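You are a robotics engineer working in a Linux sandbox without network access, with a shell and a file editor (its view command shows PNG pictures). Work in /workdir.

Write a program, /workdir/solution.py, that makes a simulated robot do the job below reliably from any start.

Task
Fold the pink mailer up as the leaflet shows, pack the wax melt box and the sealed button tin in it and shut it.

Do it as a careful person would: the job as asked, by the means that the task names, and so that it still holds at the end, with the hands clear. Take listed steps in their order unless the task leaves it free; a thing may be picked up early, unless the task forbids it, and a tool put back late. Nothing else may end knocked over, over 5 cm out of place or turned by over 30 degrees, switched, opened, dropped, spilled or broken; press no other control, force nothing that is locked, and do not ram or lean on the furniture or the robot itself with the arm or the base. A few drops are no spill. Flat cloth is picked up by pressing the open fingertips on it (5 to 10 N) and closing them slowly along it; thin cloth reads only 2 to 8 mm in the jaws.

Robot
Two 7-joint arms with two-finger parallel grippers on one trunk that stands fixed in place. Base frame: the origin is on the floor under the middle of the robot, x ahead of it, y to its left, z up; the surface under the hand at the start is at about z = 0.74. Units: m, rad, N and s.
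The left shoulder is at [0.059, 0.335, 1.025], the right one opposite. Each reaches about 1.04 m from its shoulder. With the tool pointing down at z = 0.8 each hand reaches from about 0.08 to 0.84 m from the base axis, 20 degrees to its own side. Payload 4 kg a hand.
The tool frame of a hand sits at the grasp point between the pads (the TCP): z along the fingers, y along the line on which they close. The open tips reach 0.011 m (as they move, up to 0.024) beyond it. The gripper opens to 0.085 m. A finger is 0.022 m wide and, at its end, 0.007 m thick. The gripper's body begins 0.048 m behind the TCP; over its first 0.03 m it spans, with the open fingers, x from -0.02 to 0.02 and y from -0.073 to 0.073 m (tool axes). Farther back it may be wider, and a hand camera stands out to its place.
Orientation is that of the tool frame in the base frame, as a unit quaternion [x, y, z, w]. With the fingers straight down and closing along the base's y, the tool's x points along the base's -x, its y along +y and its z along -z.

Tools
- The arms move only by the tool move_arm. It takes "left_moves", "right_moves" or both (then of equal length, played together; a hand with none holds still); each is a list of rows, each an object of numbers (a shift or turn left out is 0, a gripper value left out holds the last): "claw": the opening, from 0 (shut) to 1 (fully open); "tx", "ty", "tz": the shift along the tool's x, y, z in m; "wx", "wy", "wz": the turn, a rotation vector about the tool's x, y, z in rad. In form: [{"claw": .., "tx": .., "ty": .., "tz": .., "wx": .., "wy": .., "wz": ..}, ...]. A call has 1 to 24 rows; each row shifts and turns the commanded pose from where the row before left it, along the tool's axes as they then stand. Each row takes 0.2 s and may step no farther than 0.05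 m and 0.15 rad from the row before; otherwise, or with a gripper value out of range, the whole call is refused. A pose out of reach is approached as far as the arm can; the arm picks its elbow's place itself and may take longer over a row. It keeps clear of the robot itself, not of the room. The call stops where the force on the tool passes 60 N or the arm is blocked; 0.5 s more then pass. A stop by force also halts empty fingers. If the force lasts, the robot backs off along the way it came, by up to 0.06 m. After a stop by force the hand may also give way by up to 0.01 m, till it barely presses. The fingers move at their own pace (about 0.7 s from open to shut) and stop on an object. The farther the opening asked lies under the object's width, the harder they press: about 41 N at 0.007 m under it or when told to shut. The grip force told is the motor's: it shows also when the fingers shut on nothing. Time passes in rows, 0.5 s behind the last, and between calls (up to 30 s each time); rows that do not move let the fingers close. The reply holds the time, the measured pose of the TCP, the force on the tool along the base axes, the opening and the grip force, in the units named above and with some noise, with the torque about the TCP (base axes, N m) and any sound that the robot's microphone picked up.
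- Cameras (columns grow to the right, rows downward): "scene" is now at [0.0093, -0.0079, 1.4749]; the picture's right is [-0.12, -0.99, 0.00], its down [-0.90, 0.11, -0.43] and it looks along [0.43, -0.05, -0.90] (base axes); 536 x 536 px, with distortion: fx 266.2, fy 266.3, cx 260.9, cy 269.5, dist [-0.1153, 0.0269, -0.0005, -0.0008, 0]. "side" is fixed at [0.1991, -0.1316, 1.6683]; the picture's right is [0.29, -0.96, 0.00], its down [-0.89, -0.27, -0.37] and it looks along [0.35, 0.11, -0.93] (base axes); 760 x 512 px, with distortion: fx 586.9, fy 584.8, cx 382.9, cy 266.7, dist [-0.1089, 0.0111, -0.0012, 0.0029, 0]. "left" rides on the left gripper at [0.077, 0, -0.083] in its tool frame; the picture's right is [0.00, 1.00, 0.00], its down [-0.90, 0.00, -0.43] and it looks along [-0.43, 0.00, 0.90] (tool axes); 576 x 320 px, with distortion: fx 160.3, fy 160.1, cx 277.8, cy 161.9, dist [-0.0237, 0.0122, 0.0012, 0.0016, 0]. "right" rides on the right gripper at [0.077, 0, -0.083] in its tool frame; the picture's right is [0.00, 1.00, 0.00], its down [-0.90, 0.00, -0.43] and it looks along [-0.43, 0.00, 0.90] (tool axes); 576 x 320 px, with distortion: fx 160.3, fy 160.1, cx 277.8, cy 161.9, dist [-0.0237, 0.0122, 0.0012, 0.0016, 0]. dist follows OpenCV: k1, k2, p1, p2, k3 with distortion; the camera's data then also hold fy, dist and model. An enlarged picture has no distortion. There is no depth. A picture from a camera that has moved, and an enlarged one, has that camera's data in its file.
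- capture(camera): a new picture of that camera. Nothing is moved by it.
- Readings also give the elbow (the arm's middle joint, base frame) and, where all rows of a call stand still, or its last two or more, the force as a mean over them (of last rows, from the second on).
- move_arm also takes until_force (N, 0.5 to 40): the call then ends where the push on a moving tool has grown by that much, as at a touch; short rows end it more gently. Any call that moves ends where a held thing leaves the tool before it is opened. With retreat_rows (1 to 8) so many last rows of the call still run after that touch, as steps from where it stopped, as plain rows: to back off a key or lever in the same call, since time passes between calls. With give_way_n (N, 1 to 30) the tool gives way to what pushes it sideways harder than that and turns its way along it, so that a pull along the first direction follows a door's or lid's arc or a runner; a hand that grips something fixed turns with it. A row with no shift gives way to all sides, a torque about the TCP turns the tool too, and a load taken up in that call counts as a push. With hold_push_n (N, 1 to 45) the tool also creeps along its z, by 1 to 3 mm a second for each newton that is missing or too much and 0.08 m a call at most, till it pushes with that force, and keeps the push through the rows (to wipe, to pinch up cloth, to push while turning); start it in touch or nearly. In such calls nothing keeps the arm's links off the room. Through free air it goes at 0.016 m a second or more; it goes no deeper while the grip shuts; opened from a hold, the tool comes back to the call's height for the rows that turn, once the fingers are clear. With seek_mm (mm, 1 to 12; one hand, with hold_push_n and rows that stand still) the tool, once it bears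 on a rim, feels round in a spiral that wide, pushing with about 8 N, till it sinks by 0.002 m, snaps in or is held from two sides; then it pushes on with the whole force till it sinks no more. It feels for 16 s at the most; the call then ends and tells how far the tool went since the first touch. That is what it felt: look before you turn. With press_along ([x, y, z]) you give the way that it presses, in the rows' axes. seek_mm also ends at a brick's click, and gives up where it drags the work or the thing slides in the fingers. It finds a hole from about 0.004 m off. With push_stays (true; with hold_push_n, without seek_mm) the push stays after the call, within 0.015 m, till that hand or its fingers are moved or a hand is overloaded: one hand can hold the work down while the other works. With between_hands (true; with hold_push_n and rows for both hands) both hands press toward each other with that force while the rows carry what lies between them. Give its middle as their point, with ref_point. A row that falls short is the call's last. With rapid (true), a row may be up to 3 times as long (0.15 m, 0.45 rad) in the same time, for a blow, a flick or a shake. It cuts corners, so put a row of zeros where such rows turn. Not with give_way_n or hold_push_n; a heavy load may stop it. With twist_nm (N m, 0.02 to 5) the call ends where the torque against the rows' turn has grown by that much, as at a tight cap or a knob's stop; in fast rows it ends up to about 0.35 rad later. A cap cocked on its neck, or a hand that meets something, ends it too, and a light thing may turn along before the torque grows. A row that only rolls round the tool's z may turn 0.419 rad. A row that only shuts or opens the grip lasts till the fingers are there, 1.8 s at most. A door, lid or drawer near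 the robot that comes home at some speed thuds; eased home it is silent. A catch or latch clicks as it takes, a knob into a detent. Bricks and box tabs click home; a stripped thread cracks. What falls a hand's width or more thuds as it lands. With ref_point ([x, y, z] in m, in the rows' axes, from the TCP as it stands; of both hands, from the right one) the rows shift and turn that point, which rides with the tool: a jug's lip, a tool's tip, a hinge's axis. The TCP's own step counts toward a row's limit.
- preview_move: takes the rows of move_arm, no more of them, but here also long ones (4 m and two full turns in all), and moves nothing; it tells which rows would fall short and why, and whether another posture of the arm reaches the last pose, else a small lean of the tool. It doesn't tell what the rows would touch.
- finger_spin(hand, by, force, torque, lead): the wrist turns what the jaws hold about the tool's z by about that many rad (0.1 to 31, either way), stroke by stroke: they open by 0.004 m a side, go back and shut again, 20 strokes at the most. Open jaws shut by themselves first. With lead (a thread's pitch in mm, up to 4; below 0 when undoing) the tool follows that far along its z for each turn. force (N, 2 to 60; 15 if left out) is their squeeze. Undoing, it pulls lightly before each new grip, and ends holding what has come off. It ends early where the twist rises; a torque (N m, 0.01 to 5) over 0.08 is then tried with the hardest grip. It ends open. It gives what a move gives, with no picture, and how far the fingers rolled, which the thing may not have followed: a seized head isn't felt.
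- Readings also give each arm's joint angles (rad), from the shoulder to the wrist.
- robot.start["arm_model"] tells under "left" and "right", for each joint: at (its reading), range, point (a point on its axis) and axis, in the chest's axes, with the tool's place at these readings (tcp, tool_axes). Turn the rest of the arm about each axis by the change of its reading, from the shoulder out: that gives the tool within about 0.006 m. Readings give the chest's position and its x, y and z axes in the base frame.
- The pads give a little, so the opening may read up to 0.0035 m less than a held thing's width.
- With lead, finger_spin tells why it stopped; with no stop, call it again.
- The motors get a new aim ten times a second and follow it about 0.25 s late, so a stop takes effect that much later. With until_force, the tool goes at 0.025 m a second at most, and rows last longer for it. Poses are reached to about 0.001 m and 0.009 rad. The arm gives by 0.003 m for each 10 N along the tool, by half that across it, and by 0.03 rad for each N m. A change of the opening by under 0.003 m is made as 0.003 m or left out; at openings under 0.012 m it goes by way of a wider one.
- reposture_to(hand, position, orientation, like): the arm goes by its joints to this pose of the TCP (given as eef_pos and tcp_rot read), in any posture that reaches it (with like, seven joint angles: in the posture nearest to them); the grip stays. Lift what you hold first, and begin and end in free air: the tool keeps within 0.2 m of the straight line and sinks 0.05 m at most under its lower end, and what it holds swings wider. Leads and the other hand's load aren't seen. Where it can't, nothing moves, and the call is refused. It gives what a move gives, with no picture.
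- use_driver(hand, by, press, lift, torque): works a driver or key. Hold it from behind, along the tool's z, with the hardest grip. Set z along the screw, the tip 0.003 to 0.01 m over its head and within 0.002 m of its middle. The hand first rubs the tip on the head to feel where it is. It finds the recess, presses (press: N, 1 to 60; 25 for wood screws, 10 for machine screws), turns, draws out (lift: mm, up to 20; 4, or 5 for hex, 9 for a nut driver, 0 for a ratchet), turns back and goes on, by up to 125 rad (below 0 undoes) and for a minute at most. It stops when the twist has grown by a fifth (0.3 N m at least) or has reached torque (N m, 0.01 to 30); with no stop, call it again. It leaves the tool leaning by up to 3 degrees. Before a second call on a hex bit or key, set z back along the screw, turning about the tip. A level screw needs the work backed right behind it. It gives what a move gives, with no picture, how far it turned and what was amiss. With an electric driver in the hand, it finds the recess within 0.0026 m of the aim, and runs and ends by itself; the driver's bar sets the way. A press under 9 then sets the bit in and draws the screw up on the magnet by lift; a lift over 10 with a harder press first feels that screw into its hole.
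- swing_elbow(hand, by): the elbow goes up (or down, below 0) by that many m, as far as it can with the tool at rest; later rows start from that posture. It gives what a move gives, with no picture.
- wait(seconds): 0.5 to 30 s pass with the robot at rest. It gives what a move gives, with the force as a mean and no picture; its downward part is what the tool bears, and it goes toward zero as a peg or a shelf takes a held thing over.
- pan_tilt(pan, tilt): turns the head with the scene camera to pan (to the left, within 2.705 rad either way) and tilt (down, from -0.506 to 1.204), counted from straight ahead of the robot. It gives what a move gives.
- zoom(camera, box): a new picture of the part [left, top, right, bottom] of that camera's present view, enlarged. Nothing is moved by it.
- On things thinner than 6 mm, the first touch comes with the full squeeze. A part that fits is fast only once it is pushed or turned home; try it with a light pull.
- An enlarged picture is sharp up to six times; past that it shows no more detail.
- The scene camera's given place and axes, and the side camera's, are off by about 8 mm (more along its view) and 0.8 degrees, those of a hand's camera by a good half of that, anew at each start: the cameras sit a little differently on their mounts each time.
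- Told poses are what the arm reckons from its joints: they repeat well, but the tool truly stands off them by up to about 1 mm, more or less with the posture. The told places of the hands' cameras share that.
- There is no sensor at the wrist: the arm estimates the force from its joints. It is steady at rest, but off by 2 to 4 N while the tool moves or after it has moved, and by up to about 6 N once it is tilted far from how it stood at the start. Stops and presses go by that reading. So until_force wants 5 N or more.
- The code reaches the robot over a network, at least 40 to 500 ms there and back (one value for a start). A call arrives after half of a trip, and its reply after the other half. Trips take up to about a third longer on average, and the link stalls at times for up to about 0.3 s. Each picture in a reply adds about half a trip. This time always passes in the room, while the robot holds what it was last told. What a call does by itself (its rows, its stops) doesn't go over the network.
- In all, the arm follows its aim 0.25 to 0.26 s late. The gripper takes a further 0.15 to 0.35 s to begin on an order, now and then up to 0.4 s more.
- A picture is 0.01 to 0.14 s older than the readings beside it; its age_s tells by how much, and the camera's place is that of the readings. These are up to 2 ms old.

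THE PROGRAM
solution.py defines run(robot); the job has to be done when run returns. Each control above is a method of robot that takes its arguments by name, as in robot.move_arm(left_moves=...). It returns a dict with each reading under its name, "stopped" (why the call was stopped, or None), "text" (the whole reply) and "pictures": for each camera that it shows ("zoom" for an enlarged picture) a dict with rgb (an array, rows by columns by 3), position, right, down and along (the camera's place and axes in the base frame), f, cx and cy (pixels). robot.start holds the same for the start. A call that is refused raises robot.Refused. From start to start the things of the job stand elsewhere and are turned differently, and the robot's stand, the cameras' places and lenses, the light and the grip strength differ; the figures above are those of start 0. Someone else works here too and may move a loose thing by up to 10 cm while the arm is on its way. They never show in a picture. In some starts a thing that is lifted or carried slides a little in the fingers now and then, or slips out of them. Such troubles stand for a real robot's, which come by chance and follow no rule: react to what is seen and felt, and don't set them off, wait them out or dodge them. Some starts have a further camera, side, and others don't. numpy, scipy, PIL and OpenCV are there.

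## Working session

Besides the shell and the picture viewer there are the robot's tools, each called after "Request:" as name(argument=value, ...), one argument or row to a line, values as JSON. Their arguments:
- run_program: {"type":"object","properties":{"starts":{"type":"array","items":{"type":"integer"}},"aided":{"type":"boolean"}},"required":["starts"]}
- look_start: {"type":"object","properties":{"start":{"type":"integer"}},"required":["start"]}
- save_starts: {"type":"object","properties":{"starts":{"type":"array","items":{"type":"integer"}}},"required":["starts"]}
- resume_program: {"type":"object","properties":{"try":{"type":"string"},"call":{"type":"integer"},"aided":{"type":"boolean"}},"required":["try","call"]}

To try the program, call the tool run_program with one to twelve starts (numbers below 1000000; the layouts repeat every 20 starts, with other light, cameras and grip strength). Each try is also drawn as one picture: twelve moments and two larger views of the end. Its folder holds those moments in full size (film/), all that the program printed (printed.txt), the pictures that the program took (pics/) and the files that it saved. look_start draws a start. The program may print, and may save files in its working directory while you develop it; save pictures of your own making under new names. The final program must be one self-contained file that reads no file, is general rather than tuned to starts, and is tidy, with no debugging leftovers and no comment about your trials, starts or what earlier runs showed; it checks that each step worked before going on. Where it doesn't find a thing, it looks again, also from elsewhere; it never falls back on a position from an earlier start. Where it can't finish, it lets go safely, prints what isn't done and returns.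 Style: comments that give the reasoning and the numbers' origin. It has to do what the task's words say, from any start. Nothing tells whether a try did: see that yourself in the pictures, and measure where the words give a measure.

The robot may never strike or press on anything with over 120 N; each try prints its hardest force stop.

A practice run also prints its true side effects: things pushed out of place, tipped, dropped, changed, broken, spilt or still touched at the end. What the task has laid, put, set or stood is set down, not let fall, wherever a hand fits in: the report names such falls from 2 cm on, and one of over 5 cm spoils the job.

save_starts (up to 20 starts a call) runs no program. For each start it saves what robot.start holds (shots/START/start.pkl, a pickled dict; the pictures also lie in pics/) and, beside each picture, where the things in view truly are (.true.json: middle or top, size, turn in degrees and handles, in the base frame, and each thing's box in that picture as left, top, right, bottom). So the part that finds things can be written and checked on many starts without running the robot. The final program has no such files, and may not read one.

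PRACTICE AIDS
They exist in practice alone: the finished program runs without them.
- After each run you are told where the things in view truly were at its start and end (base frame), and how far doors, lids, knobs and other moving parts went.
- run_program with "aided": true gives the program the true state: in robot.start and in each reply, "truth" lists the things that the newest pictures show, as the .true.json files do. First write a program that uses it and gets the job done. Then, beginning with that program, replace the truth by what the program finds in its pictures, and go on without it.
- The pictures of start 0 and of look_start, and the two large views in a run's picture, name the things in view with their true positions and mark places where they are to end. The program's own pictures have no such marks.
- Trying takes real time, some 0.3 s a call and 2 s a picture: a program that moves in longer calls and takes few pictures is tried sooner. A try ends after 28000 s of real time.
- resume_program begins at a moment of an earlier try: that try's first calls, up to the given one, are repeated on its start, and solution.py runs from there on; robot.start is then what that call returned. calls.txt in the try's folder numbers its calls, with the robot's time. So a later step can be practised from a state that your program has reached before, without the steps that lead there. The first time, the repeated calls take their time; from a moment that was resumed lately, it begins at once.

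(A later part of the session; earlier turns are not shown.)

```bash
cd /workdir; cat dev/steps.py; cat dev/e1.py; cat dev/mk.sh
```

```text
HZ=1.35
def drag(b,G):
    """slide the blank to the frame G (base axes)"""
    D=inv(b.F)@G; a=np.degrees(np.arctan2(D[1,0],D[0,0])); yaw=np.degrees(np.arctan2(b.F[1,0],b.F[0,0]))
    def at(h,z): return tool([190*SIGN[h],0,z],down(-90-45*SIGN[h]))
    def mv(D,M): return D@M
    b.go({h:[at(h,150),at(h,30),at(h,9)] for h in HANDS},grip={h:0 for h in HANDS})
    b.go({h:at(h,-1) for h in HANDS},step=5); b.rep('pressed')
    b.go({h:[mv(T(Rz(a*u),D[:3,3]*u),at(h,-1)) for u in span(0,1,1/max(abs(a)/5,np.linalg.norm(D[:3,3])/12,1))] for h in HANDS}); b.rep('dragged')
    b.go({h:[mv(D,at(h,20)),mv(D,at(h,150))] for h in HANDS})
def front_wall(b,X=30):
    RL=Rx(-20)@down(90); R=down(-90); RB=down(180)
    def rim(a,pre): return np.array([X,-52.6-(65-pre)*cos(a),HZ+(65-pre)*sin(a)])
    def edge(a,pre,dz=0): return tool(rim(a,pre)+[0,-6.5,-2.2+dz],RB)
    def face(a,r=53): return tool([X,-52.6-r*cos(a)-HZ*sin(a),HZ+r*sin(a)-HZ*cos(a)],Rx(np.interp(a,[90,140],[0,15]))@R,(-11,0,0))
    b.go({'left':[tool([-10,12,200],down(0),w=85),tool([-10,12,60],RL,w=85),tool([-10,12,9],RL,w=85)],'right':[T(p=(100,-30,0))@edge(0,-6,200),edge(0,-6,50),edge(0,-6,10)]},grip={'left':85,'right':0})
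    b.go({'left':tool([-12,5,-16],RL,w=85),'right':edge(0,-6,-1.5)},step=6)
    b.go({'left':T(p=(b.force('left')-[0,4,35])*.55)@b.aim('left')},step=8); b.rep('hold')
    b.go({'right':edge(0,7,-.7)},step=4)
    b.go({'right':[edge(a,7) for a in span(0,60,3)]}); b.rep('lifted',('right',))
    if b.truth.get('front wall',{}).get('now',90)<30: return False
    b.go({'right':[tool([X,-128,52],RB),tool([X,-128,52],R),tool([X,-128,22],R),tool(rim(35,0),R,(-11,0,-14))]+[tool(rim(a,0),R,(-11,0,-14)) for a in span(35,80,15)]})
    b.go({'right':[face(a) for a in (90,*span(90,140,8))]},step=10,tail=8); b.rep('over')
    b.go({'right':[face(100),T(p=(0,-50,20))@face(90),T(p=(100,-50,150))@face(90)]},step=25)
    b.go({'left':[tool([-10,12,9],RL,w=85),tool([-10,12,120],RL,w=85)]},step=20); b.rep('done',()); return True
def wall_pose(s,x=-30,lean=25):
    """holder's pinch on the front wall"""
    return mirror(T(Ry(-lean)@down(180),[x,-52.6,52]),s)
def take_wall(b,s,rest=75):
    h=OTHER['right' if s>0 else 'left']; P=wall_pose(s)
    Q=about(Rx((90-rest)*.7),[0,-52.6,HZ])@P
    b.go({h:[Q@T(p=(0,0,-90)),Q@T(p=(0,0,-45)),Q]},grip={h:50})
    b.grip(**{h:0}); b.go({h:P}); b.rep('wall held',(h,))
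def back_wall(b,tilt=18,lay=-50,top=150,out=25):
    P=wall_pose(1)
    def see(f): return about(Ry(-f),[-110,0,0])
    def roll(d): return about(Rx(d),[0,-52.6,HZ])
    W=T(Ry(90)@down(90),[104,172,HZ])
    def lid(a,l): return about(Rx(a),[0,52.6,HZ])@about(Rx(l),[0,117.6,HZ])
    W0=see(tilt)@W
    b.go({'right':[tool([250,50,220],down(180)),tool([250,172,200],Ry(30)@down(90)),W0@T(p=(0,0,-75))]},grip={'right':50})
    b.go({'left':see(tilt)@roll(8)@P},turn=4); b.rep('see-saw')
    b.go({'right':W0},step=20); b.grip(right=0)
    A=span(0,top,8); f=np.interp(A,[0,48],[tilt,0]); l=np.interp(A,[0,56,top],[0,0,lay]); d=np.interp(A,[0,48,90,top],[8,0,0,out])
    L=[see(f[i])@roll(d[i])@P for i in range(len(A))]; Rr=[see(f[i])@lid(A[i],l[i])@W for i in range(len(A))]
    for i,j in((0,len(A)),):
        b.go({'left':L[i:j],'right':Rr[i:j]},step=20); b.rep(A[j-1])
    E=b.aim('right')
    for d in(8,14,20):
        b.go({'right':T(p=(0,-.3*d,-.95*d))@E},step=4); b.rep(d)
        if b.force('right')[2]>27: break
    b.wait(10); b.rep('held')
    b.go({'right':E}); b.grip(right=25)
    A=span(top,94,10); u=np.linspace(0,1,len(A)+1)[1:]
    b.go({'left':[roll(out*(1-v))@P for v in u],'right':[lid(a,lay*(1-.5*v))@W for a,v in zip(A,u)]})
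    b.grip(right=55); b.go({'right':b.aim('right')@T(p=(0,0,-80))}); b.rep('released')
def side(s): return 'right' if s>0 else 'left'
def lean(l): return Ry(l)@down(-90)
def ears(b,s):
    h=side(s)
    def P(x,y,z=15,yaw=0): return mirror(tool([x+4,y,z],Rz(yaw)@lean(50)),s)
    b.go({h:[P(200,97,90),P(170,97,25),P(118,97)]},grip={h:0})
    b.go({h:[P(*v) for v in((122,72),(122,52),(112,36),(100,24),(88,21,15,-10),(70,24,15,-20),(53,34,15,-25))]},step=12,tail=2); b.rep('ear',(h,))
    b.go({h:[P(75,15,15,-10),P(120,10,20),P(170,0,30),P(170,-76,25),P(122,-76)]})
    b.go({h:[P(*v) for v in((122,-52),(112,-36),(100,-24),(91,-21.6),(58,-22.5))]},step=12,tail=2); b.rep('ear',(h,))
    b.go({h:[P(120,-15,20),P(190,0,60)]})
    b.rep('ears',())
def swap(b,s):
    """the hand of side -s takes the wall from the hand of side s"""
    h=side(-s); o=side(s); P=wall_pose(s)
    b.go({h:[mirror(T(Ry(-40)@down(180),[-150,-52.6,170]),s)]},grip={h:50})
    b.go({h:[P@T(p=(0,0,-60)),P]}); b.grip(**{h:0}); b.grip(**{o:50})
    b.go({o:[b.aim(o)@T(p=(0,0,-60)),mirror(T(Ry(40)@down(0),[150,-52.6,170]),s)]}); b.rep('swapped')
def nudge(b,s):
    h=side(s)
    def P(x,y,z=36): return mirror(tool([x,y,z],Ry(75)@down(180)),s)
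    b.go({h:[P(190,95,50),P(70,95)]},grip={h:0}); b.go({h:P(70,61)},step=10,tail=3)
    b.go({h:[P(70,85),P(190,85,50)]}); b.rep('nudged',())
def strip(a,t1,t2,r):
    """point on the outer face of the inner wall"""
    d=lambda q:np.array([cos(q),0,sin(q)])
    return np.array([93.3,0,HZ])+65*d(a)+6.7*d(a+t1)+r*d(a+t1+t2)+HZ*d(a+t1+t2-90)
def side_wall(b,s,tilt=14,w=44):
    h=side(s); o=side(-s); m=lambda M:mirror(M,s); P=m(b.aim(o))
    def see(f): return m(about(Ry(-f),[-100,0,0])@P)
    def up(p,l=55,w=0,off=0): # upper finger's pad edge at p
        R=lean(l); return m(tool(p,R,(0,w/2+off,0),w))
    b.go({h:up([280,0,60])},grip={h:0})
    b.go({h:up([260,0,24]),o:see(tilt)}); b.go({h:up([198,0,24])})
    A=span(0,64,8); f=np.interp(A,[0,24],[tilt,0])
    path=[up(strip(a,.34*a,.26*a,42)+[0,0,0],off=6.2) for a in A]
    b.go({h:[up([200,0,38])]+path[2:],o:[see(tilt/2),see(0)]},step=20)
    b.go({h:up(strip(64,22,17,36),55,w,6.2)},grip={h:w},tail=3)
    def jaw(l,z,w=w,x=95.5): return m(tool([x,0,z],lean(l),(0,-w/2,0),w))
    b.go({h:[jaw(55,54,x=108),jaw(50,54)]},step=10)
    b.go({h:[jaw(l,z) for l,z in((35,52),(20,48))]},step=10,turn=5)
    b.go({h:[jaw(l,z) for l,z in((5,40),(0,31))]},step=10,turn=5)
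    for v in(36,28,20,13):
        b.go({h:jaw(0,30,v)},grip={h:v},tail=2)
    b.go({h:jaw(0,30,9.4,94.7)},grip={h:7},tail=3)
    b.go({h:jaw(0,14,9.4,94.7)},step=3); b.rep('down',(h,)); b.go({h:jaw(0,21,9.4,94.7)},step=6)
    b.grip(**{h:30}); b.go({h:T(p=(0,0,90))@b.aim(h)}); b.rep('side done',())
def let_go(b,s):
    o=side(-s); b.grip(**{o:50}); b.go({o:[b.aim(o)@T(p=(0,0,-60)),mirror(T(Ry(-25)@down(180),[-150,-52.6,190]),s)]})
def pack(b,h,name,x,width):
    t=b.truth[name]; c=(inv(b.F)@[*np.array(t['centre'])*1000,1])[:3]; yaw=t['yaw']-np.degrees(np.arctan2(b.F[1,0],b.F[0,0]))
    if 'tin' in name: az=-90
    else: az=(yaw+180-20)%180-180+20+(0 if h=='left' else -40)
    def P(p,z,az,w=width): return tool([p[0],p[1],z],down(az),w=w)
    b.go({h:[P(c,170,az),P(c,50,az),P(c,6,az)]},grip={h:width+25}); b.grip(**{h:width-3}); b.rep('took',(h,))
    b.go({h:[P(c,60,az),P(c,130,az),P((x,-5),130,-90),P((x,4),80,-90),P((x,4),20,-90)]}); b.go({h:P((x,4),8.7,-90)},step=5); b.rep('set',(h,))
    b.grip(**{h:width+8}); b.go({h:[P((x,4),60,-90),P((x,-5),130,-90),P((SIGN[h]*200,-20),170,-90)]}); b.rep('packed',())
def lidf(l,f=None):
    """frame of the flat blank's lid (or flap), carried to where it stands"""
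    M=about(Rx(90),[0,52.6,HZ])@about(Rx(l),[0,117.6,HZ])
    return M if f is None else M@about(Rx(f),[0,218.9,HZ])
def flap(b,l=-27,top=110):
    W=T(Ry(90)@down(90),[74,246,HZ]); h='right'
    b.go({h:[T(p=(130,0,0))@lidf(l,0)@W,T(p=(70,0,0))@lidf(l,0)@W,lidf(l,0)@W]},grip={h:70}); b.grip(right=0); b.rep('flap held',(h,))
    b.go({h:[lidf(l,f)@W for f in span(0,top,8)]},tail=2); b.rep('flap',(h,))
    b.go({h:[lidf(l,f)@W for f in span(top,62,8)]}); b.grip(right=30); b.go({h:T(p=(110,0,0))@b.aim(h)}); b.rep('flap done',())
def wing(b,s,l=-27,w=42):
    h=side(s)
    def P(x,g,w=w): return mirror(lidf(l)@tool([x,177,HZ+g],Ry(90)@down(90),(0,w/2,0),w),s) # front pad's face g before the lid
    b.go({h:[P(190,-30),P(120,-30)]},grip={h:w})
    b.go({h:[P(120,5),P(114,22),P(102,37),P(85,39),P(50,37)]},step=12); b.rep('wing',(h,))
    b.go({h:P(48,9,12)},grip={h:12},tail=4); b.rep('wing',(h,))
    b.go({h:P(48,40,55)},grip={h:55},tail=2); b.go({h:P(190,40,55)}); b.rep('wing done',())
def steady(b,s,n=25):
    h=side(s)
    def P(z): return mirror(tool([98.5,0,z],Ry(18)@down(0),w=62),s)
    b.go({h:[T(p=(s*50,0,0))@P(170),P(100),P(75)]},grip={h:62}); b.go({h:P(67-n/2.2)},step=5); b.rep('steady',(h,))
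def shut(b,l0=-27):
    h='right'; X=50
    def bars(l,f,w=44,r=None):
        """pad edges on the lid's and the flap's outer faces, w apart"""
        k=HZ*np.tan(np.radians(f/2))
        r=w/2/cos(f/2) if r is None else r; a=-r*cos(f)+np.sqrt(w*w-(r*sin(f))**2)
        A=(lidf(l)@[X,218.9+k-a,0,1])[:3]; B=(lidf(l,f)@[X,218.9-k+r,0,1])[:3]
        y=(B-A)/w; z=np.array([-1.,0,0]); R=np.c_[np.cross(y,z),y,z]
        if R[:,0]@np.cross(y,[1,0,0])<0: R=R@Rz(180)
        return tool((A+B)/2,R,(-11,0,0),w)
    S=bars(l0-12,50)
    b.go({h:[T(p=(130,0,0))@S,S]},grip={h:44}); b.rep('behind',(h,))
    b.go({h:[bars(l,58) for l in span(l0-12,45,6)]}); b.rep('lid',(h,))
    b.go({h:[bars(45+(f-58)*.1,f) for f in span(58,112,6)]}); b.rep('flap in',(h,))
    b.go({h:[bars(l,112) for l in span(50.4,64,3)]}); b.rep('tip in',(h,))
    def bar(l,w=75): return lidf(l)@tool([X,185,0],Ry(90)@down(90)@Rz(0),(0,0,0),w)
    E=b.aim(h); E=E@T(p=(0,0,0))
    return E
def run(robot):
    b=Bot(robot); b.look(fit=True); nudge(b,-1); b.wait(10); b.look(); side_wall(b,-1)
# mk.sh [RUN CALL]: solution.py from the dev parts, with the state of that moment for a resumed try
cd /workdir; cat dev/core.py dev/steps.py dev/e1.py > solution.py
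if [ -n "$1" ]; then python3 - "$1" "$2" <<'P'
import sys,glob
S=eval(open(sorted(glob.glob(f'runs/{sys.argv[1]}*'))[0]+'/states.txt').read())
s=open('solution.py').read().replace('STATE=None','STATE='+repr(S[int(sys.argv[2])])); open('solution.py','w').write(s)
P
fi
```

```bash
cd /workdir; cat dev/rep.py; cat dev/t0.py dev/t1.py dev/t2.py
```

```text
"""my own rough model of mailer + two floating hands, built from measurements"""
import numpy as np, mujoco, cv2, pickle, copy
from scipy.spatial.transform import Rotation as Rot
from ik import Arm
TH=2.7
def rect(x0,x1,y0,y1): return [(x0,y0),(x1,y0),(x1,y1),(x0,y1)]
def mir(ps,sx=1,sy=1): return [[(x*sx,y*sy) for x,y in p] for p in ps]
P={'base':(None,(0,0),None,0,[rect(-83.5,83.5,-52.6,52.6)]+[q for s in(-1,1) for q in mir([rect(88.5,93.3,-52.6,52.6),rect(83.5,88.5,-52.6,-38),rect(83.5,88.5,-16,16),rect(83.5,88.5,38,52.6)],s)]),
 'front wall':('base',(0,-52.6),(-1,0),180,[rect(-90,-11,-117.5,-52.6),rect(11,90,-117.5,-52.6),rect(-11,11,-106.5,-52.6)]),
 'back wall':('base',(0,52.6),(1,0),180,[rect(-90,90,52.6,117.6)]),
 'lid':('back wall',(0,117.6),(1,0),164,[rect(-82,82,117.6,218.9)]),
 'tuck flap':('lid',(0,218.9),(1,0),153,[[(-76.5,218.9),(76.5,218.9),(76.5,258),(72,269),(60,277),(-60,277),(-72,269),(-76.5,258)]])}
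EAR=[(89.9,55.8),(133,55.8),(137,59),(137,100),(113,115),(89.9,116.3)]
for n,s in(('left',-1),('right',1)):
    P[n+' front ear']=('front wall',(s*89.9,-85.8),(0,-s),61,mir([EAR],s,-1)); P[n+' back ear']=('back wall',(s*89.9,85.8),(0,-s),61,mir([EAR],s))
    P[n+' outer wall']=('base',(s*93.3,0),(0,-s),105,mir([[(93.3,-51),(99,-53),(158.3,-53),(158.3,53),(99,53),(93.3,51)]],s))
    P[n+' wall top']=(n+' outer wall',(s*158.3,0),(0,-s),98,mir([rect(158.3,165,-49,49)],s))
    P[n+' inner wall']=(n+' wall top',(s*165,0),(0,-s),98,mir([[(165,-49),(227,-46.5),(227,46.5),(165,49)]]+[[(227,c-10),(230,c-8),(230,c+8),(227,c+10)] for c in(-27,27)],s))
    P[n+' lid wing']=('lid',(s*82,166.8),(0,-s),93,mir([[(82,120),(100,125),(112,135),(136,165),(136,193),(82,213)]],s))
def f(v): return ' '.join('%.5f'%x for x in v)
def mm(*v): return f(np.array(v)/1000)
def hand(h):
    def link(n,a,b,t,w):
        a=np.array(a,float);b=np.array(b,float);d=b-a;L=np.hypot(*d);c=(a+b)/2
        return f'<geom name="{h}.{n}" class="h" type="box" pos="{mm(0,*c)}" size="{mm(w,t/2,L/2+t/3)}" euler="{-np.arctan2(d[0],d[1])} 0 0"/>'
    x=f'<body name="{h}" gravcomp="1"><freejoint name="{h}"/><inertial pos="0 0 0" mass="2" diaginertia=".03 .03 .03"/>'
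    x+=f'<geom name="{h}.body" class="h" type="cylinder" pos="{mm(0,0,-108)}" size="{mm(39,33)}"/><geom name="{h}.palm" class="h" type="box" pos="{mm(0,0,-78)}" size="{mm(30,32,14)}"/>'
    x+=f'<geom name="{h}.wrist" class="h" type="capsule" fromto="{mm(0,0,-180,0,0,-310)}" size=".044" rgba=".8 .8 .8 1"/><geom name="{h}.vis" class="h" type="box" pos="{mm(58,0,-160)}" size="{mm(16,47,16)}" rgba=".8 .8 .8 1"/>'
    x+=f'<geom name="{h}.cam" class="h" type="box" pos="{mm(82,0,-94)}" size="{mm(14,14,12)}" euler="0 -.44 0"/><geom name="{h}.stalk" class="h" type="capsule" fromto="{mm(35,0,-100,80,0,-95)}" size=".005"/>'
    for k,e in(('a',0),('b',np.pi)):
        x+=f'<body euler="0 0 {e}" pos="{mm(0,0,-138.4)}" gravcomp="1"><body pos="{mm(0,30.6,54.9)}" gravcomp="1"><joint name="{h}{k}o" class="f"/>'+link(k+'drv',(0,0),(31.5,-4.1),13,12)+link(k+'cpl',(31.5,-4.1),(37.6,43.5),12,13.5)+'</body>'
        x+=f'<body pos="{mm(0,13.2,60.9)}" gravcomp="1"><joint name="{h}{k}" class="f"/>'+link(k+'link',(0,0),(37,44),11,19.5)
        x+=f'<body pos="{mm(0,37,44)}" gravcomp="1"><joint name="{h}{k}f" class="f"/><geom name="{h}.{k}fol" class="h" type="mesh" mesh="fol"/><geom name="{h}.{k}pad" class="h" type="box" pos="{mm(0,-4.4,25.75)}" size="{mm(11,3.1,18.75)}" rgba=".4 .4 .4 1"/></body></body></body>'
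    return x+'</body>'
def build(mu_t,mu_c,mu_f,items):
    A='<mesh name="fol" vertex="%s"/>'%' '.join(mm(s*w,y,z) for s in(-1,1) for y,z,w in((-4,-4,12.5),(-4,37,11),(4.8,36.5,11),(5,12,11),(9,5,12.5),(22,-4,12.5),(21,-11,12.5)))
    A=A.replace('XX','')
    A='<mesh name="fol" vertex="%s"/>'%' '.join(mm(s*w,y,z) for s in(-1,1) for y,z,w in((-4,8,11),(-4,37,11),(3.5,36.5,11),(5,34,11),(5,8,11)))
    A+='<mesh name="fol2" vertex="%s"/>'%' '.join(mm(s*w,y,z) for s in(-1,1) for y,z,w in((-4,-4,12.5),(-4,10,11),(5,12,11),(22,-4,12.5),(21,-11,12.5)))
    def body(n):
        nonlocal A
        par,piv,ax,L,polys=P[n]; pp=P[par][1] if par else (0,0)
        x=f'<body name="{n}" pos="{mm(piv[0]-pp[0],piv[1]-pp[1],0)}">'+(f'<joint name="{n}" axis="{ax[0]} {ax[1]} 0" damping="{L*6e-5}" armature="2e-5"/>' if par else '<freejoint name="base"/>')
        for i,p in enumerate(polys):
            A+=f'<mesh name="{n}{i}" vertex="%s"/>'%' '.join(mm(u-piv[0],v-piv[1],z) for u,v in p for z in(-TH/2,TH/2))
            x+=f'<geom name="{n}#{i}" type="mesh" mesh="{n}{i}" density="165" friction="{mu_c}" rgba=".9 .5 .55 1"/>'
        return x+''.join(body(k) for k in P if P[k][0]==n)+'</body>'
    B=body('base'); H=''
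    for h in('left','right'):
        t=hand(h)
        for k in'ab': t=t.replace(f'<geom name="{h}.{k}fol"',f'<geom name="{h}.{k}heel" class="h" type="mesh" mesh="fol2"/><geom name="{h}.{k}fol"')
        H+=t
    I='<body name="wax melt box"><freejoint name="wax"/><geom name="wax#" type="box" size=".039 .018 .0085" mass=".04" friction=".5" rgba=".5 .2 .7 1"/></body><body name="sealed button tin"><freejoint name="tin"/><geom name="tin#" type="cylinder" size=".024 .0085" mass=".04" friction=".5" rgba=".1 .6 .6 1"/></body>'
    E=''.join(f'<joint joint1="{h}{k}o" joint2="{h}{k}" solref=".003 1" solimp=".99 .999 .001"/><joint joint1="{h}{k}f" joint2="{h}{k}" polycoef="0 -1 0 0 0" solref=".003 1" solimp=".99 .999 .001"/>' for h in('left','right') for k in'ab')+''.join(f'<joint joint1="{h}a" joint2="{h}b" solref=".003 1" solimp=".99 .999 .001"/>' for h in('left','right'))
    U=''.join(f'<position name="{h}" joint="{h}a" kp="50" kv="1.5" forcerange="-4.6 4.6"/>' for h in('left','right'))
    x=f'''<mujoco><compiler angle="radian"/><option timestep=".001" integrator="implicitfast" cone="elliptic" impratio="10"/>
<default><geom solref=".003 1" solimp=".97 .995 .001"/><default class="h"><geom friction="{mu_f}" rgba=".2 .2 .2 1" mass=".02" contype="2" conaffinity="1"/></default><default class="f"><joint axis="1 0 0" armature=".003" damping=".05"/></default></default>
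<asset>{A}</asset><worldbody><geom name="table" type="plane" size="2 2 1" pos="0 0 .74" friction="{mu_t}" priority="1" rgba=".5 .65 .8 1"/>{B}{H}{I}</worldbody><equality>{E}</equality><actuator>{U}</actuator></mujoco>'''
    m=mujoco.MjModel.from_xml_string(x)
        n=m.geom(g).name
        if n.startswith('left.'): m.geom_contype[g]=2; m.geom_conaffinity[g]=5
        if n.startswith('right.'): m.geom_contype[g]=4; m.geom_conaffinity[g]=3
        gs=[g for g in range(m.ngeom) if m.geom_bodyid[g]==b]
        if gs: m.body_contype[b]=np.bitwise_or.reduce(m.geom_contype[gs]); m.body_conaffinity[b]=np.bitwise_or.reduce(m.geom_conaffinity[gs])
    return m
Q0=np.arctan2(37,44)
def q_of(w): return Q0-np.arcsin(np.clip((w*500-5.7)/57.5,-1,1))
def w_of(q): return (57.5*np.sin(Q0-q)+5.7)/500
class Refused(Exception): pass
class Rep:
    Refused=Refused
    def __init__(s,xy=(.43,0),yaw=-90,ang={},k=.25/180,keep=.54,y=3,mu_t=.3,mu_c=.4,mu_f=.75,log=True):
        s.m=m=build(mu_t,mu_c,mu_f,0); s.d=d=mujoco.MjData(m); s.keep=keep; s.y=np.radians(y); s.log=log
        s.N=[n for n in P if n!='base']; s.ja=np.array([m.joint(n).qposadr[0] for n in s.N])
        for n in s.N: m.jnt_stiffness[m.joint(n).id]=k*P[n][3]; a=m.joint(n).dofadr[0]; m.dof_frictionloss[a]=k*P[n][3]*s.y; m.dof_solimp[a,:2]=.999,.9999
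        s.rest=np.radians([ang.get(n,0) for n in s.N]); s.E=np.abs(s.rest)*(1-keep)/keep; s.dir=np.sign(s.rest); s.held=np.zeros(len(s.N))
        d.qpos[s.ja]=s.rest
        d.joint('base').qpos[:]=[*xy,.74+TH/2000,np.cos(np.radians(yaw/2)),0,0,np.sin(np.radians(yaw/2))]
        d.joint('wax').qpos[:3]=[.64,.25,.7485]; d.joint('tin').qpos[:3]=[.62,-.27,.7485]
        R=np.diag([-1.,1,-1]); s.cmd={'left':[np.array([.43,.27,1.05]),R],'right':[np.array([.45,-.27,1.05]),R]}; s.claw={'left':1.,'right':1.}; s.w={'left':.085,'right':.085}
        for h in s.cmd: d.joint(h).qpos[:]=[*s.cmd[h][0],0,0,1,0]
        s.arm={h:Arm(h) for h in s.cmd}; [(s.arm[h].track(*s.cmd[h],n=20),s.arm[h].note()) for h in s.cmd]; s.F={h:np.zeros(3) for h in s.cmd}; s.stay={}; s.con={}; s.frames=[]; s.film=None
        mujoco.mj_forward(m,d); s.run(.2,{}); s.start=s.reply(True)
    def save(s): return copy.deepcopy({k:v for k,v in s.__dict__.items() if k not in('m','d')}),s.d.qpos.copy(),s.d.time
    def load(s,st):
        s.__dict__.update(copy.deepcopy(st[0])); s.d.qpos[:]=st[1]; s.d.qvel[:]=0; s.d.time=st[2]; mujoco.mj_forward(s.m,s.d); s.run(.02,{}); s.start=s.reply(True)
    def run(s,T,tg,until=None):
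        m,d=s.m,s.d; n=max(1,int(round(T/.004))); c0={h:list(s.cmd[h]) for h in tg}
        dw={h:Rot.from_matrix(c0[h][1].T@tg[h][1]).as_rotvec() for h in tg}
        Rs={h:c0[h][1]@Rot.from_rotvec(np.outer(np.arange(1,n+1)/n,dw[h])).as_matrix() for h in tg}
        for i in range(n):
            for j,h in enumerate(('left','right')):
                v=np.zeros(3)
                if h in tg: s.cmd[h]=[c0[h][0]+(tg[h][0]-c0[h][0])*(i+1)/n,Rs[h][i]]; v=(tg[h][0]-c0[h][0])/T
                b=d.body(h); R=b.xmat.reshape(3,3); e=s.cmd[h][0]-b.xpos; q=d.joint(h).qvel
                E=s.cmd[h][1]@R.T; er=np.array([E[2,1]-E[1,2],E[0,2]-E[2,0],E[1,0]-E[0,1]])/2
                F=1900*e+130*(v-q[:3]); s.F[h]=.9*s.F[h]-.1*F
                d.xfrc_applied[b.id]=[*F,*(33*er-2*(R@q[3:]-(s.cmd[h][1]@dw[h]/T if h in tg else 0)))]
                s.w[h]+=np.clip(s.claw[h]*.085-(.007 if s.claw[h]==0 else 0)-s.w[h],-.0005,.0005); d.ctrl[j]=q_of(s.w[h])
            th=d.qpos[s.ja]; s.E=np.maximum(s.E,(1-s.keep)*np.abs(th)+s.y); s.rest=np.clip(s.rest,th-s.E,th+s.E); m.qpos_spring[s.ja]=s.rest
            mujoco.mj_step(m,d,4)
            if s.log and i%5==0: s.contacts()
            if s.film and d.time>=s.film[0]: s.film[0]+=s.film[1]; s.snap()
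            for h in tg:
                if np.linalg.norm(s.F[h])>60: return 'force'
                if until and h in until[1]:
                    u=tg[h][0]-c0[h][0]
                    if np.linalg.norm(u)>1e-6 and -(s.F[h]-until[1][h])@u/np.linalg.norm(u)>until[0]: return 'the push grew by as much as was asked'
    def contacts(s):
        m,d=s.m,s.d; F=np.zeros(6); acc={}
        for i in range(d.ncon):
            a,b=sorted((m.geom(d.contact[i].geom1).name.split('#')[0],m.geom(d.contact[i].geom2).name.split('#')[0]),key=lambda n:'.' not in n)
            if '.' not in a and 'table' in(a,b): continue
            mujoco.mj_contactForce(m,d,i,F); acc[a,b]=acc.get((a,b),0)+F[0]
        for k,v in acc.items(): s.con[k]=max(s.con.get(k,0),v)
    def report(s,lim=.4):
        sh=lambda n:n.replace('right','R').replace('left','L').replace(' wall','').replace('front ear','fe').replace('back ear','be').replace('lid wing','wing').replace('tuck','').replace(' ','')
        o=', '.join(f'{sh(a)}-{sh(b)} {v:.0f}' for (a,b),v in sorted(s.con.items()) if v>lim and not(b=='front wall' and 'pad' in a and v>35)); s.con={}
        print('    C:',o,*[f'[{h}{n}]' for h in s.arm if (n:=s.arm[h].note())]); print('    A:',', '.join(f'{sh(n)} {np.degrees(s.d.qpos[a]):.0f}/{np.degrees(r):.0f}' for n,a,r in zip(s.N,s.ja,s.rest) if max(abs(s.d.qpos[a]),abs(r))>.03),'| base',np.round(s.d.body('base').xpos*1000,1),np.round(Rot.from_matrix(s.d.body('base').xmat.reshape(3,3)).as_euler('ZYX',degrees=True),1))
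    def reply(s,truth=False,stopped=None):
        d=s.d; r=dict(stopped=stopped,text='',time_s=d.time,pictures={})
        for h in s.cmd:
            r[h+'_eef_pos']=d.body(h).xpos.copy(); r[h+'_tcp_rot']=d.body(h).xquat[[1,2,3,0]].copy(); r[h+'_ft_force']=s.F[h].copy(); r[h+'_opening']=max(0,w_of(d.joint(h+'a').qpos[0]))
        if truth:
            R=d.body('base').xmat.reshape(3,3)
            r['truth']=[dict(name='pink mailer',centre=d.body('base').xpos.copy(),yaw=np.degrees(np.arctan2(R[1,0],R[0,0])))]+[dict(name='pink mailer '+n,now=round(float(np.degrees(d.qpos[a])),1),pivot=d.body(n).xpos.copy()) for n,a in zip(s.N,s.ja)]
            for n in('wax melt box','sealed button tin'):
                R=d.body(n).xmat.reshape(3,3); r['truth'].append(dict(name=n,centre=d.body(n).xpos.copy(),yaw=np.degrees(np.arctan2(R[1,0],R[0,0]))))
        return r
    def capture(s,**k): s.run(.1,{}); return s.reply(True)
    zoom=capture
    def wait(s,seconds): s.run(seconds,{}); return s.reply()
    def move_arm(s,left_moves=None,right_moves=None,until_force=None,hold_push_n=None,push_stays=False,press_along=None):
        rows={h:r for h,r in(('left',left_moves),('right',right_moves)) if r}; st=None; F0={h:s.F[h].copy() for h in rows}
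        if hold_push_n:
            for _ in range(200):
                tg={}
                for h in rows:
                    u=s.cmd[h][1]@np.array(press_along or[0,0,1.]); miss=hold_push_n+s.F[h]@u; tg[h]=(s.cmd[h][0]+u*np.clip(miss*1e-4,-.001,.001),s.cmd[h][1])
                s.run(.04,tg)
                if abs(miss)<1: break
        for i in range(len(next(iter(rows.values())))):
            tg={}; T=.2
            for h in rows:
                r=rows[h][i]; t=np.array([r.get(k,0) for k in('tx','ty','tz')]); w=np.array([r.get(k,0) for k in('wx','wy','wz')])
                if np.linalg.norm(t)>.0501 or np.linalg.norm(w)>(.1501 if np.hypot(*w[:2])+np.linalg.norm(t)>1e-7 else .42): raise Refused('row too long')
                if 'claw' in r:
                    if not t.any() and not w.any(): T=max(T,.2+abs(r['claw']-s.claw[h])*.7)
                    s.claw[h]=r['claw']
                tg[h]=(s.cmd[h][0]+s.cmd[h][1]@t,s.cmd[h][1]@Rot.from_rotvec(w).as_matrix())
                if s.log: s.arm[h].track(*tg[h])
                if until_force: T=max(T,np.linalg.norm(t)/.025)
            st=s.run(T,tg,(until_force,F0) if until_force else None)
            if st:
                for h in rows: s.cmd[h]=[s.d.body(h).xpos.copy(),s.d.body(h).xmat.reshape(3,3).copy()]
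                break
        s.run(.25,{}); return s.reply(stopped=st)
    def view(s,az,el,at=(0,10,60),span=440,W=300,H=250):
        m,d=s.m,s.d; az,el=np.radians([az,el]); M=Rot.from_euler('z',-90,degrees=True).as_matrix()
        u=M@np.array([np.cos(el)*np.cos(az),np.cos(el)*np.sin(az),np.sin(el)]); c=np.array([*d.body('base').xpos[:2],.74])+M@np.array(at)/1000
        r=np.cross([0,0,1],u); r/=np.linalg.norm(r); v=np.cross(u,r); D=1.5; o=c+u*D
        X,Y=np.meshgrid((np.arange(W)-W/2)*span/W/1000,(H/2-np.arange(H))*span/W/1000)
        vec=(-u*D+X[...,None]*r+Y[...,None]*v).reshape(-1,3); vec/=np.linalg.norm(vec,axis=1)[:,None]
        g=np.zeros(W*H,np.int32); t=np.zeros(W*H); nr=np.zeros(W*H*3)
        gi=np.zeros(1,np.int32); ni=np.zeros(3)
        for i in range(W*H): mujoco.mj_ray(m,d,o,vec[i],None,1,-1,gi,ni); g[i]=gi[0]; nr[3*i:3*i+3]=ni
        sh=.55+.45*np.abs(nr.reshape(-1,3)@(u*.6+v*.64+r*.48)); im=(m.geom_rgba[g,:3]*sh[:,None]*255+20).clip(0,255).reshape(H,W,3)
        b=m.geom_bodyid[g].reshape(H,W); im[(b!=np.roll(b,1,0))|(b!=np.roll(b,1,1))]*=.45
        return im[:,:,::-1].astype(np.uint8).copy()
    cam=dict(az=-40,el=25); pics=True
    def snap(s,**k):
        im=s.view(**{**s.cam,**k}); cv2.putText(im,'%.1f'%s.d.time,(4,14),0,.45,(255,255,255)); s.frames.append(im)
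    def sheet(s,name='dev/v.png',cols=4):
        fr=s.frames+[s.frames[0]*0]*(-len(s.frames)%cols); cv2.imwrite(name,np.vstack([np.hstack(fr[i:i+cols]) for i in range(0,len(fr),cols)])); s.frames=[]
import sys; sys.path.insert(0,'dev')
from rep import Rep
for f in('core','steps','e1'): exec(open(f'dev/{f}.py').read())
r=Rep(**eval('dict(%s)'%','.join(['y=15,keep=.61']+sys.argv[1:]))); r.pics=False; run(r)
import sys,pickle; sys.path.insert(0,'dev')
from rep import Rep
for f in('core','steps'): exec(open(f'dev/{f}.py').read())
r=Rep(ang={'front wall':72,'back wall':87,'lid':-25,**{s+k:v for s in('left ','right ') for k,v in(('back ear',84),('front ear',78))}}); r.pics=False; b=Bot(r); b.look(fit=True)
b.go({'right':T(Ry(40)@down(0),[150,-52.6,170])}); take_wall(b,-1); nudge(b,-1); side_wall(b,-1); swap(b,1); side_wall(b,1); let_go(b,1)
b.go({'right':tool([200,-20,170],down(-90))})
pack(b,'left','wax melt box',-30,36); pack(b,'right','sealed button tin',26,48); print([(inv(b.F)@[*b.truth[k]['centre']*1000,1]) for k in('wax melt box','sealed button tin')])
pickle.dump((r.save(),b.cmd,b.w,b.F),open('dev/s_pack.pkl','wb'))
import sys,pickle; sys.path.insert(0,'dev')
from rep import Rep
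for f in('core','steps'): exec(open(f'dev/{f}.py').read())
r=Rep(y=15,keep=.61); st,cmd,w,F=pickle.load(open('dev/s_ears.pkl','rb')); r.load(st); b=Bot(r); b.cmd,b.w,b.F=cmd,w,F; r.pics=True; r.cam=dict(az=-90,el=12,at=(-90,0,60),span=380)
r.pics=False; nudge(b,-1); side_wall(b,-1); exit(); r.sheet()
```

```bash
cd /workdir; cat dev/ik.py dev/mont.py dev/cam.py dev/top.py dev/p.sh; ls runs/030_start0 runs/030_start0/film; cat runs/030_start0/printed.txt; tail -5 runs/030_start0/calls.txt | cut -c1-200
```

```text
import numpy as np, pickle
from scipy.spatial.transform import Rotation as Rot
S=pickle.load(open('/workdir/shots/0/start.pkl','rb'))
def rod(a,t):
    K=np.array([[0,-a[2],a[1]],[a[2],0,-a[0]],[-a[1],a[0],0]]); return np.eye(3)+np.sin(t)*K+(1-np.cos(t))*K@K
class Arm:
    def __init__(s,h):
        m=S['arm_model'][h]; s.at=np.array(m['at']); s.lim=np.array(m['range']); s.pt=np.array(m['point'])+[0,0,1.025]; s.ax=np.array(m['axis']); s.ax/=np.linalg.norm(s.ax,axis=1)[:,None]
        s.tcp=np.array(m['tcp'])+[0,0,1.025]; s.R=np.array(m['tool_axes']).T; s.q=s.at.copy(); s.lo=s.q.copy(); s.hi=s.q.copy(); s.err=0
    def fk(s,q):
        R=np.eye(3);t=np.zeros(3);A=[];Pp=[]
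        for i in range(7):
            A.append(R@s.ax[i]);Pp.append(R@s.pt[i]+t); r=rod(s.ax[i],q[i]-s.at[i]); t=t+R@(s.pt[i]-r@s.pt[i]); R=R@r
        return R@s.tcp+t,R@s.R,np.array(A),np.array(Pp)
    def track(s,p,R,n=4):
        for _ in range(n):
            p0,R0,A,Pp=s.fk(s.q); e=np.r_[p-p0,.3*Rot.from_matrix(R@R0.T).as_rotvec()]; J=np.vstack([np.cross(A,p0-Pp).T,.3*A.T])
            Ji=J.T@np.linalg.inv(J@J.T+1e-4*np.eye(6)); u=(s.q-s.lim.mean(1))/(np.ptp(s.lim,axis=1)/2)
            g=-.3*u**9; g[2]+=.05*(-.9-s.q[2])
            s.q=np.clip(s.q+np.clip(Ji@e+(np.eye(7)-Ji@J)@g,-.3,.3),s.lim[:,0],s.lim[:,1])
        s.err=max(s.err,np.linalg.norm(e)); s.lo=np.minimum(s.lo,s.q); s.hi=np.maximum(s.hi,s.q)
    def note(s):
        o=''.join(f' j{i+1}={v:.2f}' for i in range(7) for v,l in((s.lo[i],s.lim[i,0]),(s.hi[i],s.lim[i,1])) if abs(v-l)<.2)+(f' ERR{s.err*1000:.0f}' if s.err>.004 else '')
        s.lo=s.q.copy(); s.hi=s.q.copy(); s.err=0; return o
"""mont.py RUN CAM [first last] : crops round the mailer of a run's pictures"""
import sys,glob,json,cv2,numpy as np
sys.path.insert(0,'/workdir/dev'); from cam import project
run=sorted(glob.glob(f'/workdir/runs/{sys.argv[1]}*'))[-1]; fs=sorted(glob.glob(f'{run}/pics/*_{sys.argv[2]}.png'))
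sl=eval('np.s_['+sys.argv[3]+']') if len(sys.argv)>3 else np.s_[:]
fs=fs[sl] if isinstance(sl,slice) else [fs[i] for i in sl]; S=int(sys.argv[4]) if len(sys.argv)>4 else 320; out=[]
for f in fs:
    im=cv2.imread(f); j=json.load(open(f[:-3]+'json'))
    if sys.argv[2] in('side','scene'):
        u=project(j,np.array([.45,-.03,.8])); r=int(j['f']*.27 if sys.argv[2]=='side' else j['f']*.35); im=cv2.getRectSubPix(im,(2*r,2*r),tuple(map(float,u)))
    im=cv2.resize(im,(S,int(S*im.shape[0]/im.shape[1])),interpolation=cv2.INTER_AREA); cv2.putText(im,f.split('/')[-1][:3],(3,14),0,.5,(0,255,255),1); out.append(im)
c=max(1,min(len(out),1300//S)); H=max(o.shape[0] for o in out); out=[np.pad(o,((0,H-o.shape[0]),(0,0),(0,0))) for o in out]; out+=[out[0]*0]*(-len(out)%c)
cv2.imwrite('/workdir/dev/v.png',np.vstack([np.hstack(out[i:i+c]) for i in range(0,len(out),c)]))
import numpy as np, cv2
def project(p,P):
    d=P-np.array(p['position']); z=d@np.array(p['along']); z=np.maximum(z,1e-3)
    x=d@np.array(p['right'])/z; y=d@np.array(p['down'])/z
    k=p.get('dist')
    if k is not None:
        r2=np.minimum(x*x+y*y,4); g=1+k[0]*r2+k[1]*r2*r2
        x,y=x*g+2*k[2]*x*y+k[3]*(r2+2*x*x),y*g+k[2]*(r2+2*y*y)+2*k[3]*x*y
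    return np.stack([x*p['f']+p['cx'],y*p.get('fy',p['f'])+p['cy']],-1)
import pickle,sys; sys.path.insert(0,'dev')
from cam import *
S=420
Y,X=np.meshgrid(np.arange(0.55,-0.5,-1/S),np.arange(0.95,0.15,-1/S))
P=np.stack([X,Y,X*0+0.74],-1); ims=[]
for s in range(20):
    p=pickle.load(open(f'shots/{s}/start.pkl','rb'))['pictures']['scene']
    uv=project(p,P).astype('f4'); im=cv2.remap(p['rgb'],uv[...,0],uv[...,1],cv2.INTER_CUBIC)
    for x in (0.3,0.5,0.7): cv2.line(im,(0,int((0.95-x)*S)),(500,int((0.95-x)*S)),(255,255,0),1)
    cv2.line(im,(int(0.55*S),0),(int(0.55*S),500),(255,255,0),1)
    cv2.putText(im,str(s),(5,25),0,0.9,(255,0,0),2); ims.append(im)
cv2.imwrite('dev/v.png',np.vstack([np.hstack(ims[r*4:r*4+4]) for r in range(5)])[:,:,::-1])
# p.sh RUN : compact view of a try's prints
sed -e "s/'//g; s/ wall//g; s/  */ /g; s/\[ /[/g; s/ \]/]/g; s/: /:/g; s/ ear/E/g; s/^ mailer/  M/" /workdir/runs/$1*/printed.txt
runs/030_start0:
calls.txt
film
film.png
pics
printed.txt
solution.py
states.txt

runs/030_start0/film:
00_92s.png
01_98s.png
02_107s.png
03_122s.png
04_129s.png
05_140s.png
06_148s.png
07_160s.png
08_176s.png
09_197s.png
10_208s.png
11_212s.png
  M (0.4,0.1,2.0) -91.0  back=78 front=90 Lbe=86 Lfe=80 Rbe=86 Rfe=79
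[69 163s] nudge l:(-72,63,36) e(-2.2,1.8,-0.5) F(-3.3,3.2,-1.4) w0.0
  M (-0.6,-1.9,2.0) -91.0  back=93 front=90 Lbe=86 Lfe=80 lid=-27 Rbe=86 Rfe=79
[71 165s] nudged
  M (0.4,0.1,2.0) -91.0  back=90 front=90 Lbe=86 Lfe=80 lid=-27 Rbe=86 Rfe=79
  M (0.4,0.1,2.0) -91.0  back=90 front=90 Lbe=86 Lfe=80 lid=-27 Rbe=86 Rfe=79
[82 194s] jaw l:(-74,0.5,32) e(-0.7,0.4,0.6) F(2.1,0.4,0.6) w44.5 r:(20,-52,31) e(0.5,0.3,1.2) F(-1.1,1.8,5.1) w3.2
  M (0.4,0.1,2.0) -91.0  back=86 front=90 Lbe=90 Lfe=90 Linner=37 Louter=90 Ltop=98 lid=-27 Rbe=86 Rfe=79
[87 200s] 13 l:(-87,0.5,30) e(1.5,0.6,0.2) F(5.9,-0.3,0.5) w19.6
  M (-1.6,0.1,2.0) -91.0  back=86 front=90 Lbe=89 Lfe=89 Linner=74 Louter=89 Ltop=90 lid=-27 Rbe=86 Rfe=79
[89 203s] click l:(-91,0.6,32) e(-0.6,0.6,1.7) F(2.5,-0.0,3.7) w9.2 r:(20,-53,31) e(0.1,0.1,1.2) F(-4.1,1.3,0.2) w3.2
  M (-0.6,0.1,2.0) -91.0  back=86 front=90 Lbe=90 Lfe=90 Linner=109 Louter=90 Ltop=71 lid=-27 Rbe=86 Rfe=79
  >> heard: click, click
[91 205s] down l:(-90,0.9,29) e(-0.4,0.8,6.9) F(-0.1,-1.1,16) w9.6
  M (-0.6,0.1,1.0) -91.0  back=87 front=90 Lbe=90 Lfe=90 Linner=99 Louter=90 Ltop=81 lid=-27 Rbe=86 Rfe=79
[93 207s] down l:(-90,1.9,21) e(-0.3,1.7,7.0) F(0.7,-0.1,15) w9.6
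  M (-0.6,0.1,2.0) -91.0  back=88 front=90 Lbe=90 Lfe=90 Linner=99 Louter=90 Ltop=81 lid=-27 Rbe=86 Rfe=79
[97 212s] side done
  M (0.4,0.1,2.0) -91.0  back=88 front=90 Lbe=90 Lfe=90 Linner=98 Louter=90 Ltop=82 lid=-27 Rbe=86 Rfe=79
94 206.8 s capture
95 208.2 s move_arm
96 210.3 s move_arm
97 211.7 s move_arm
98 212.1 s capture
```

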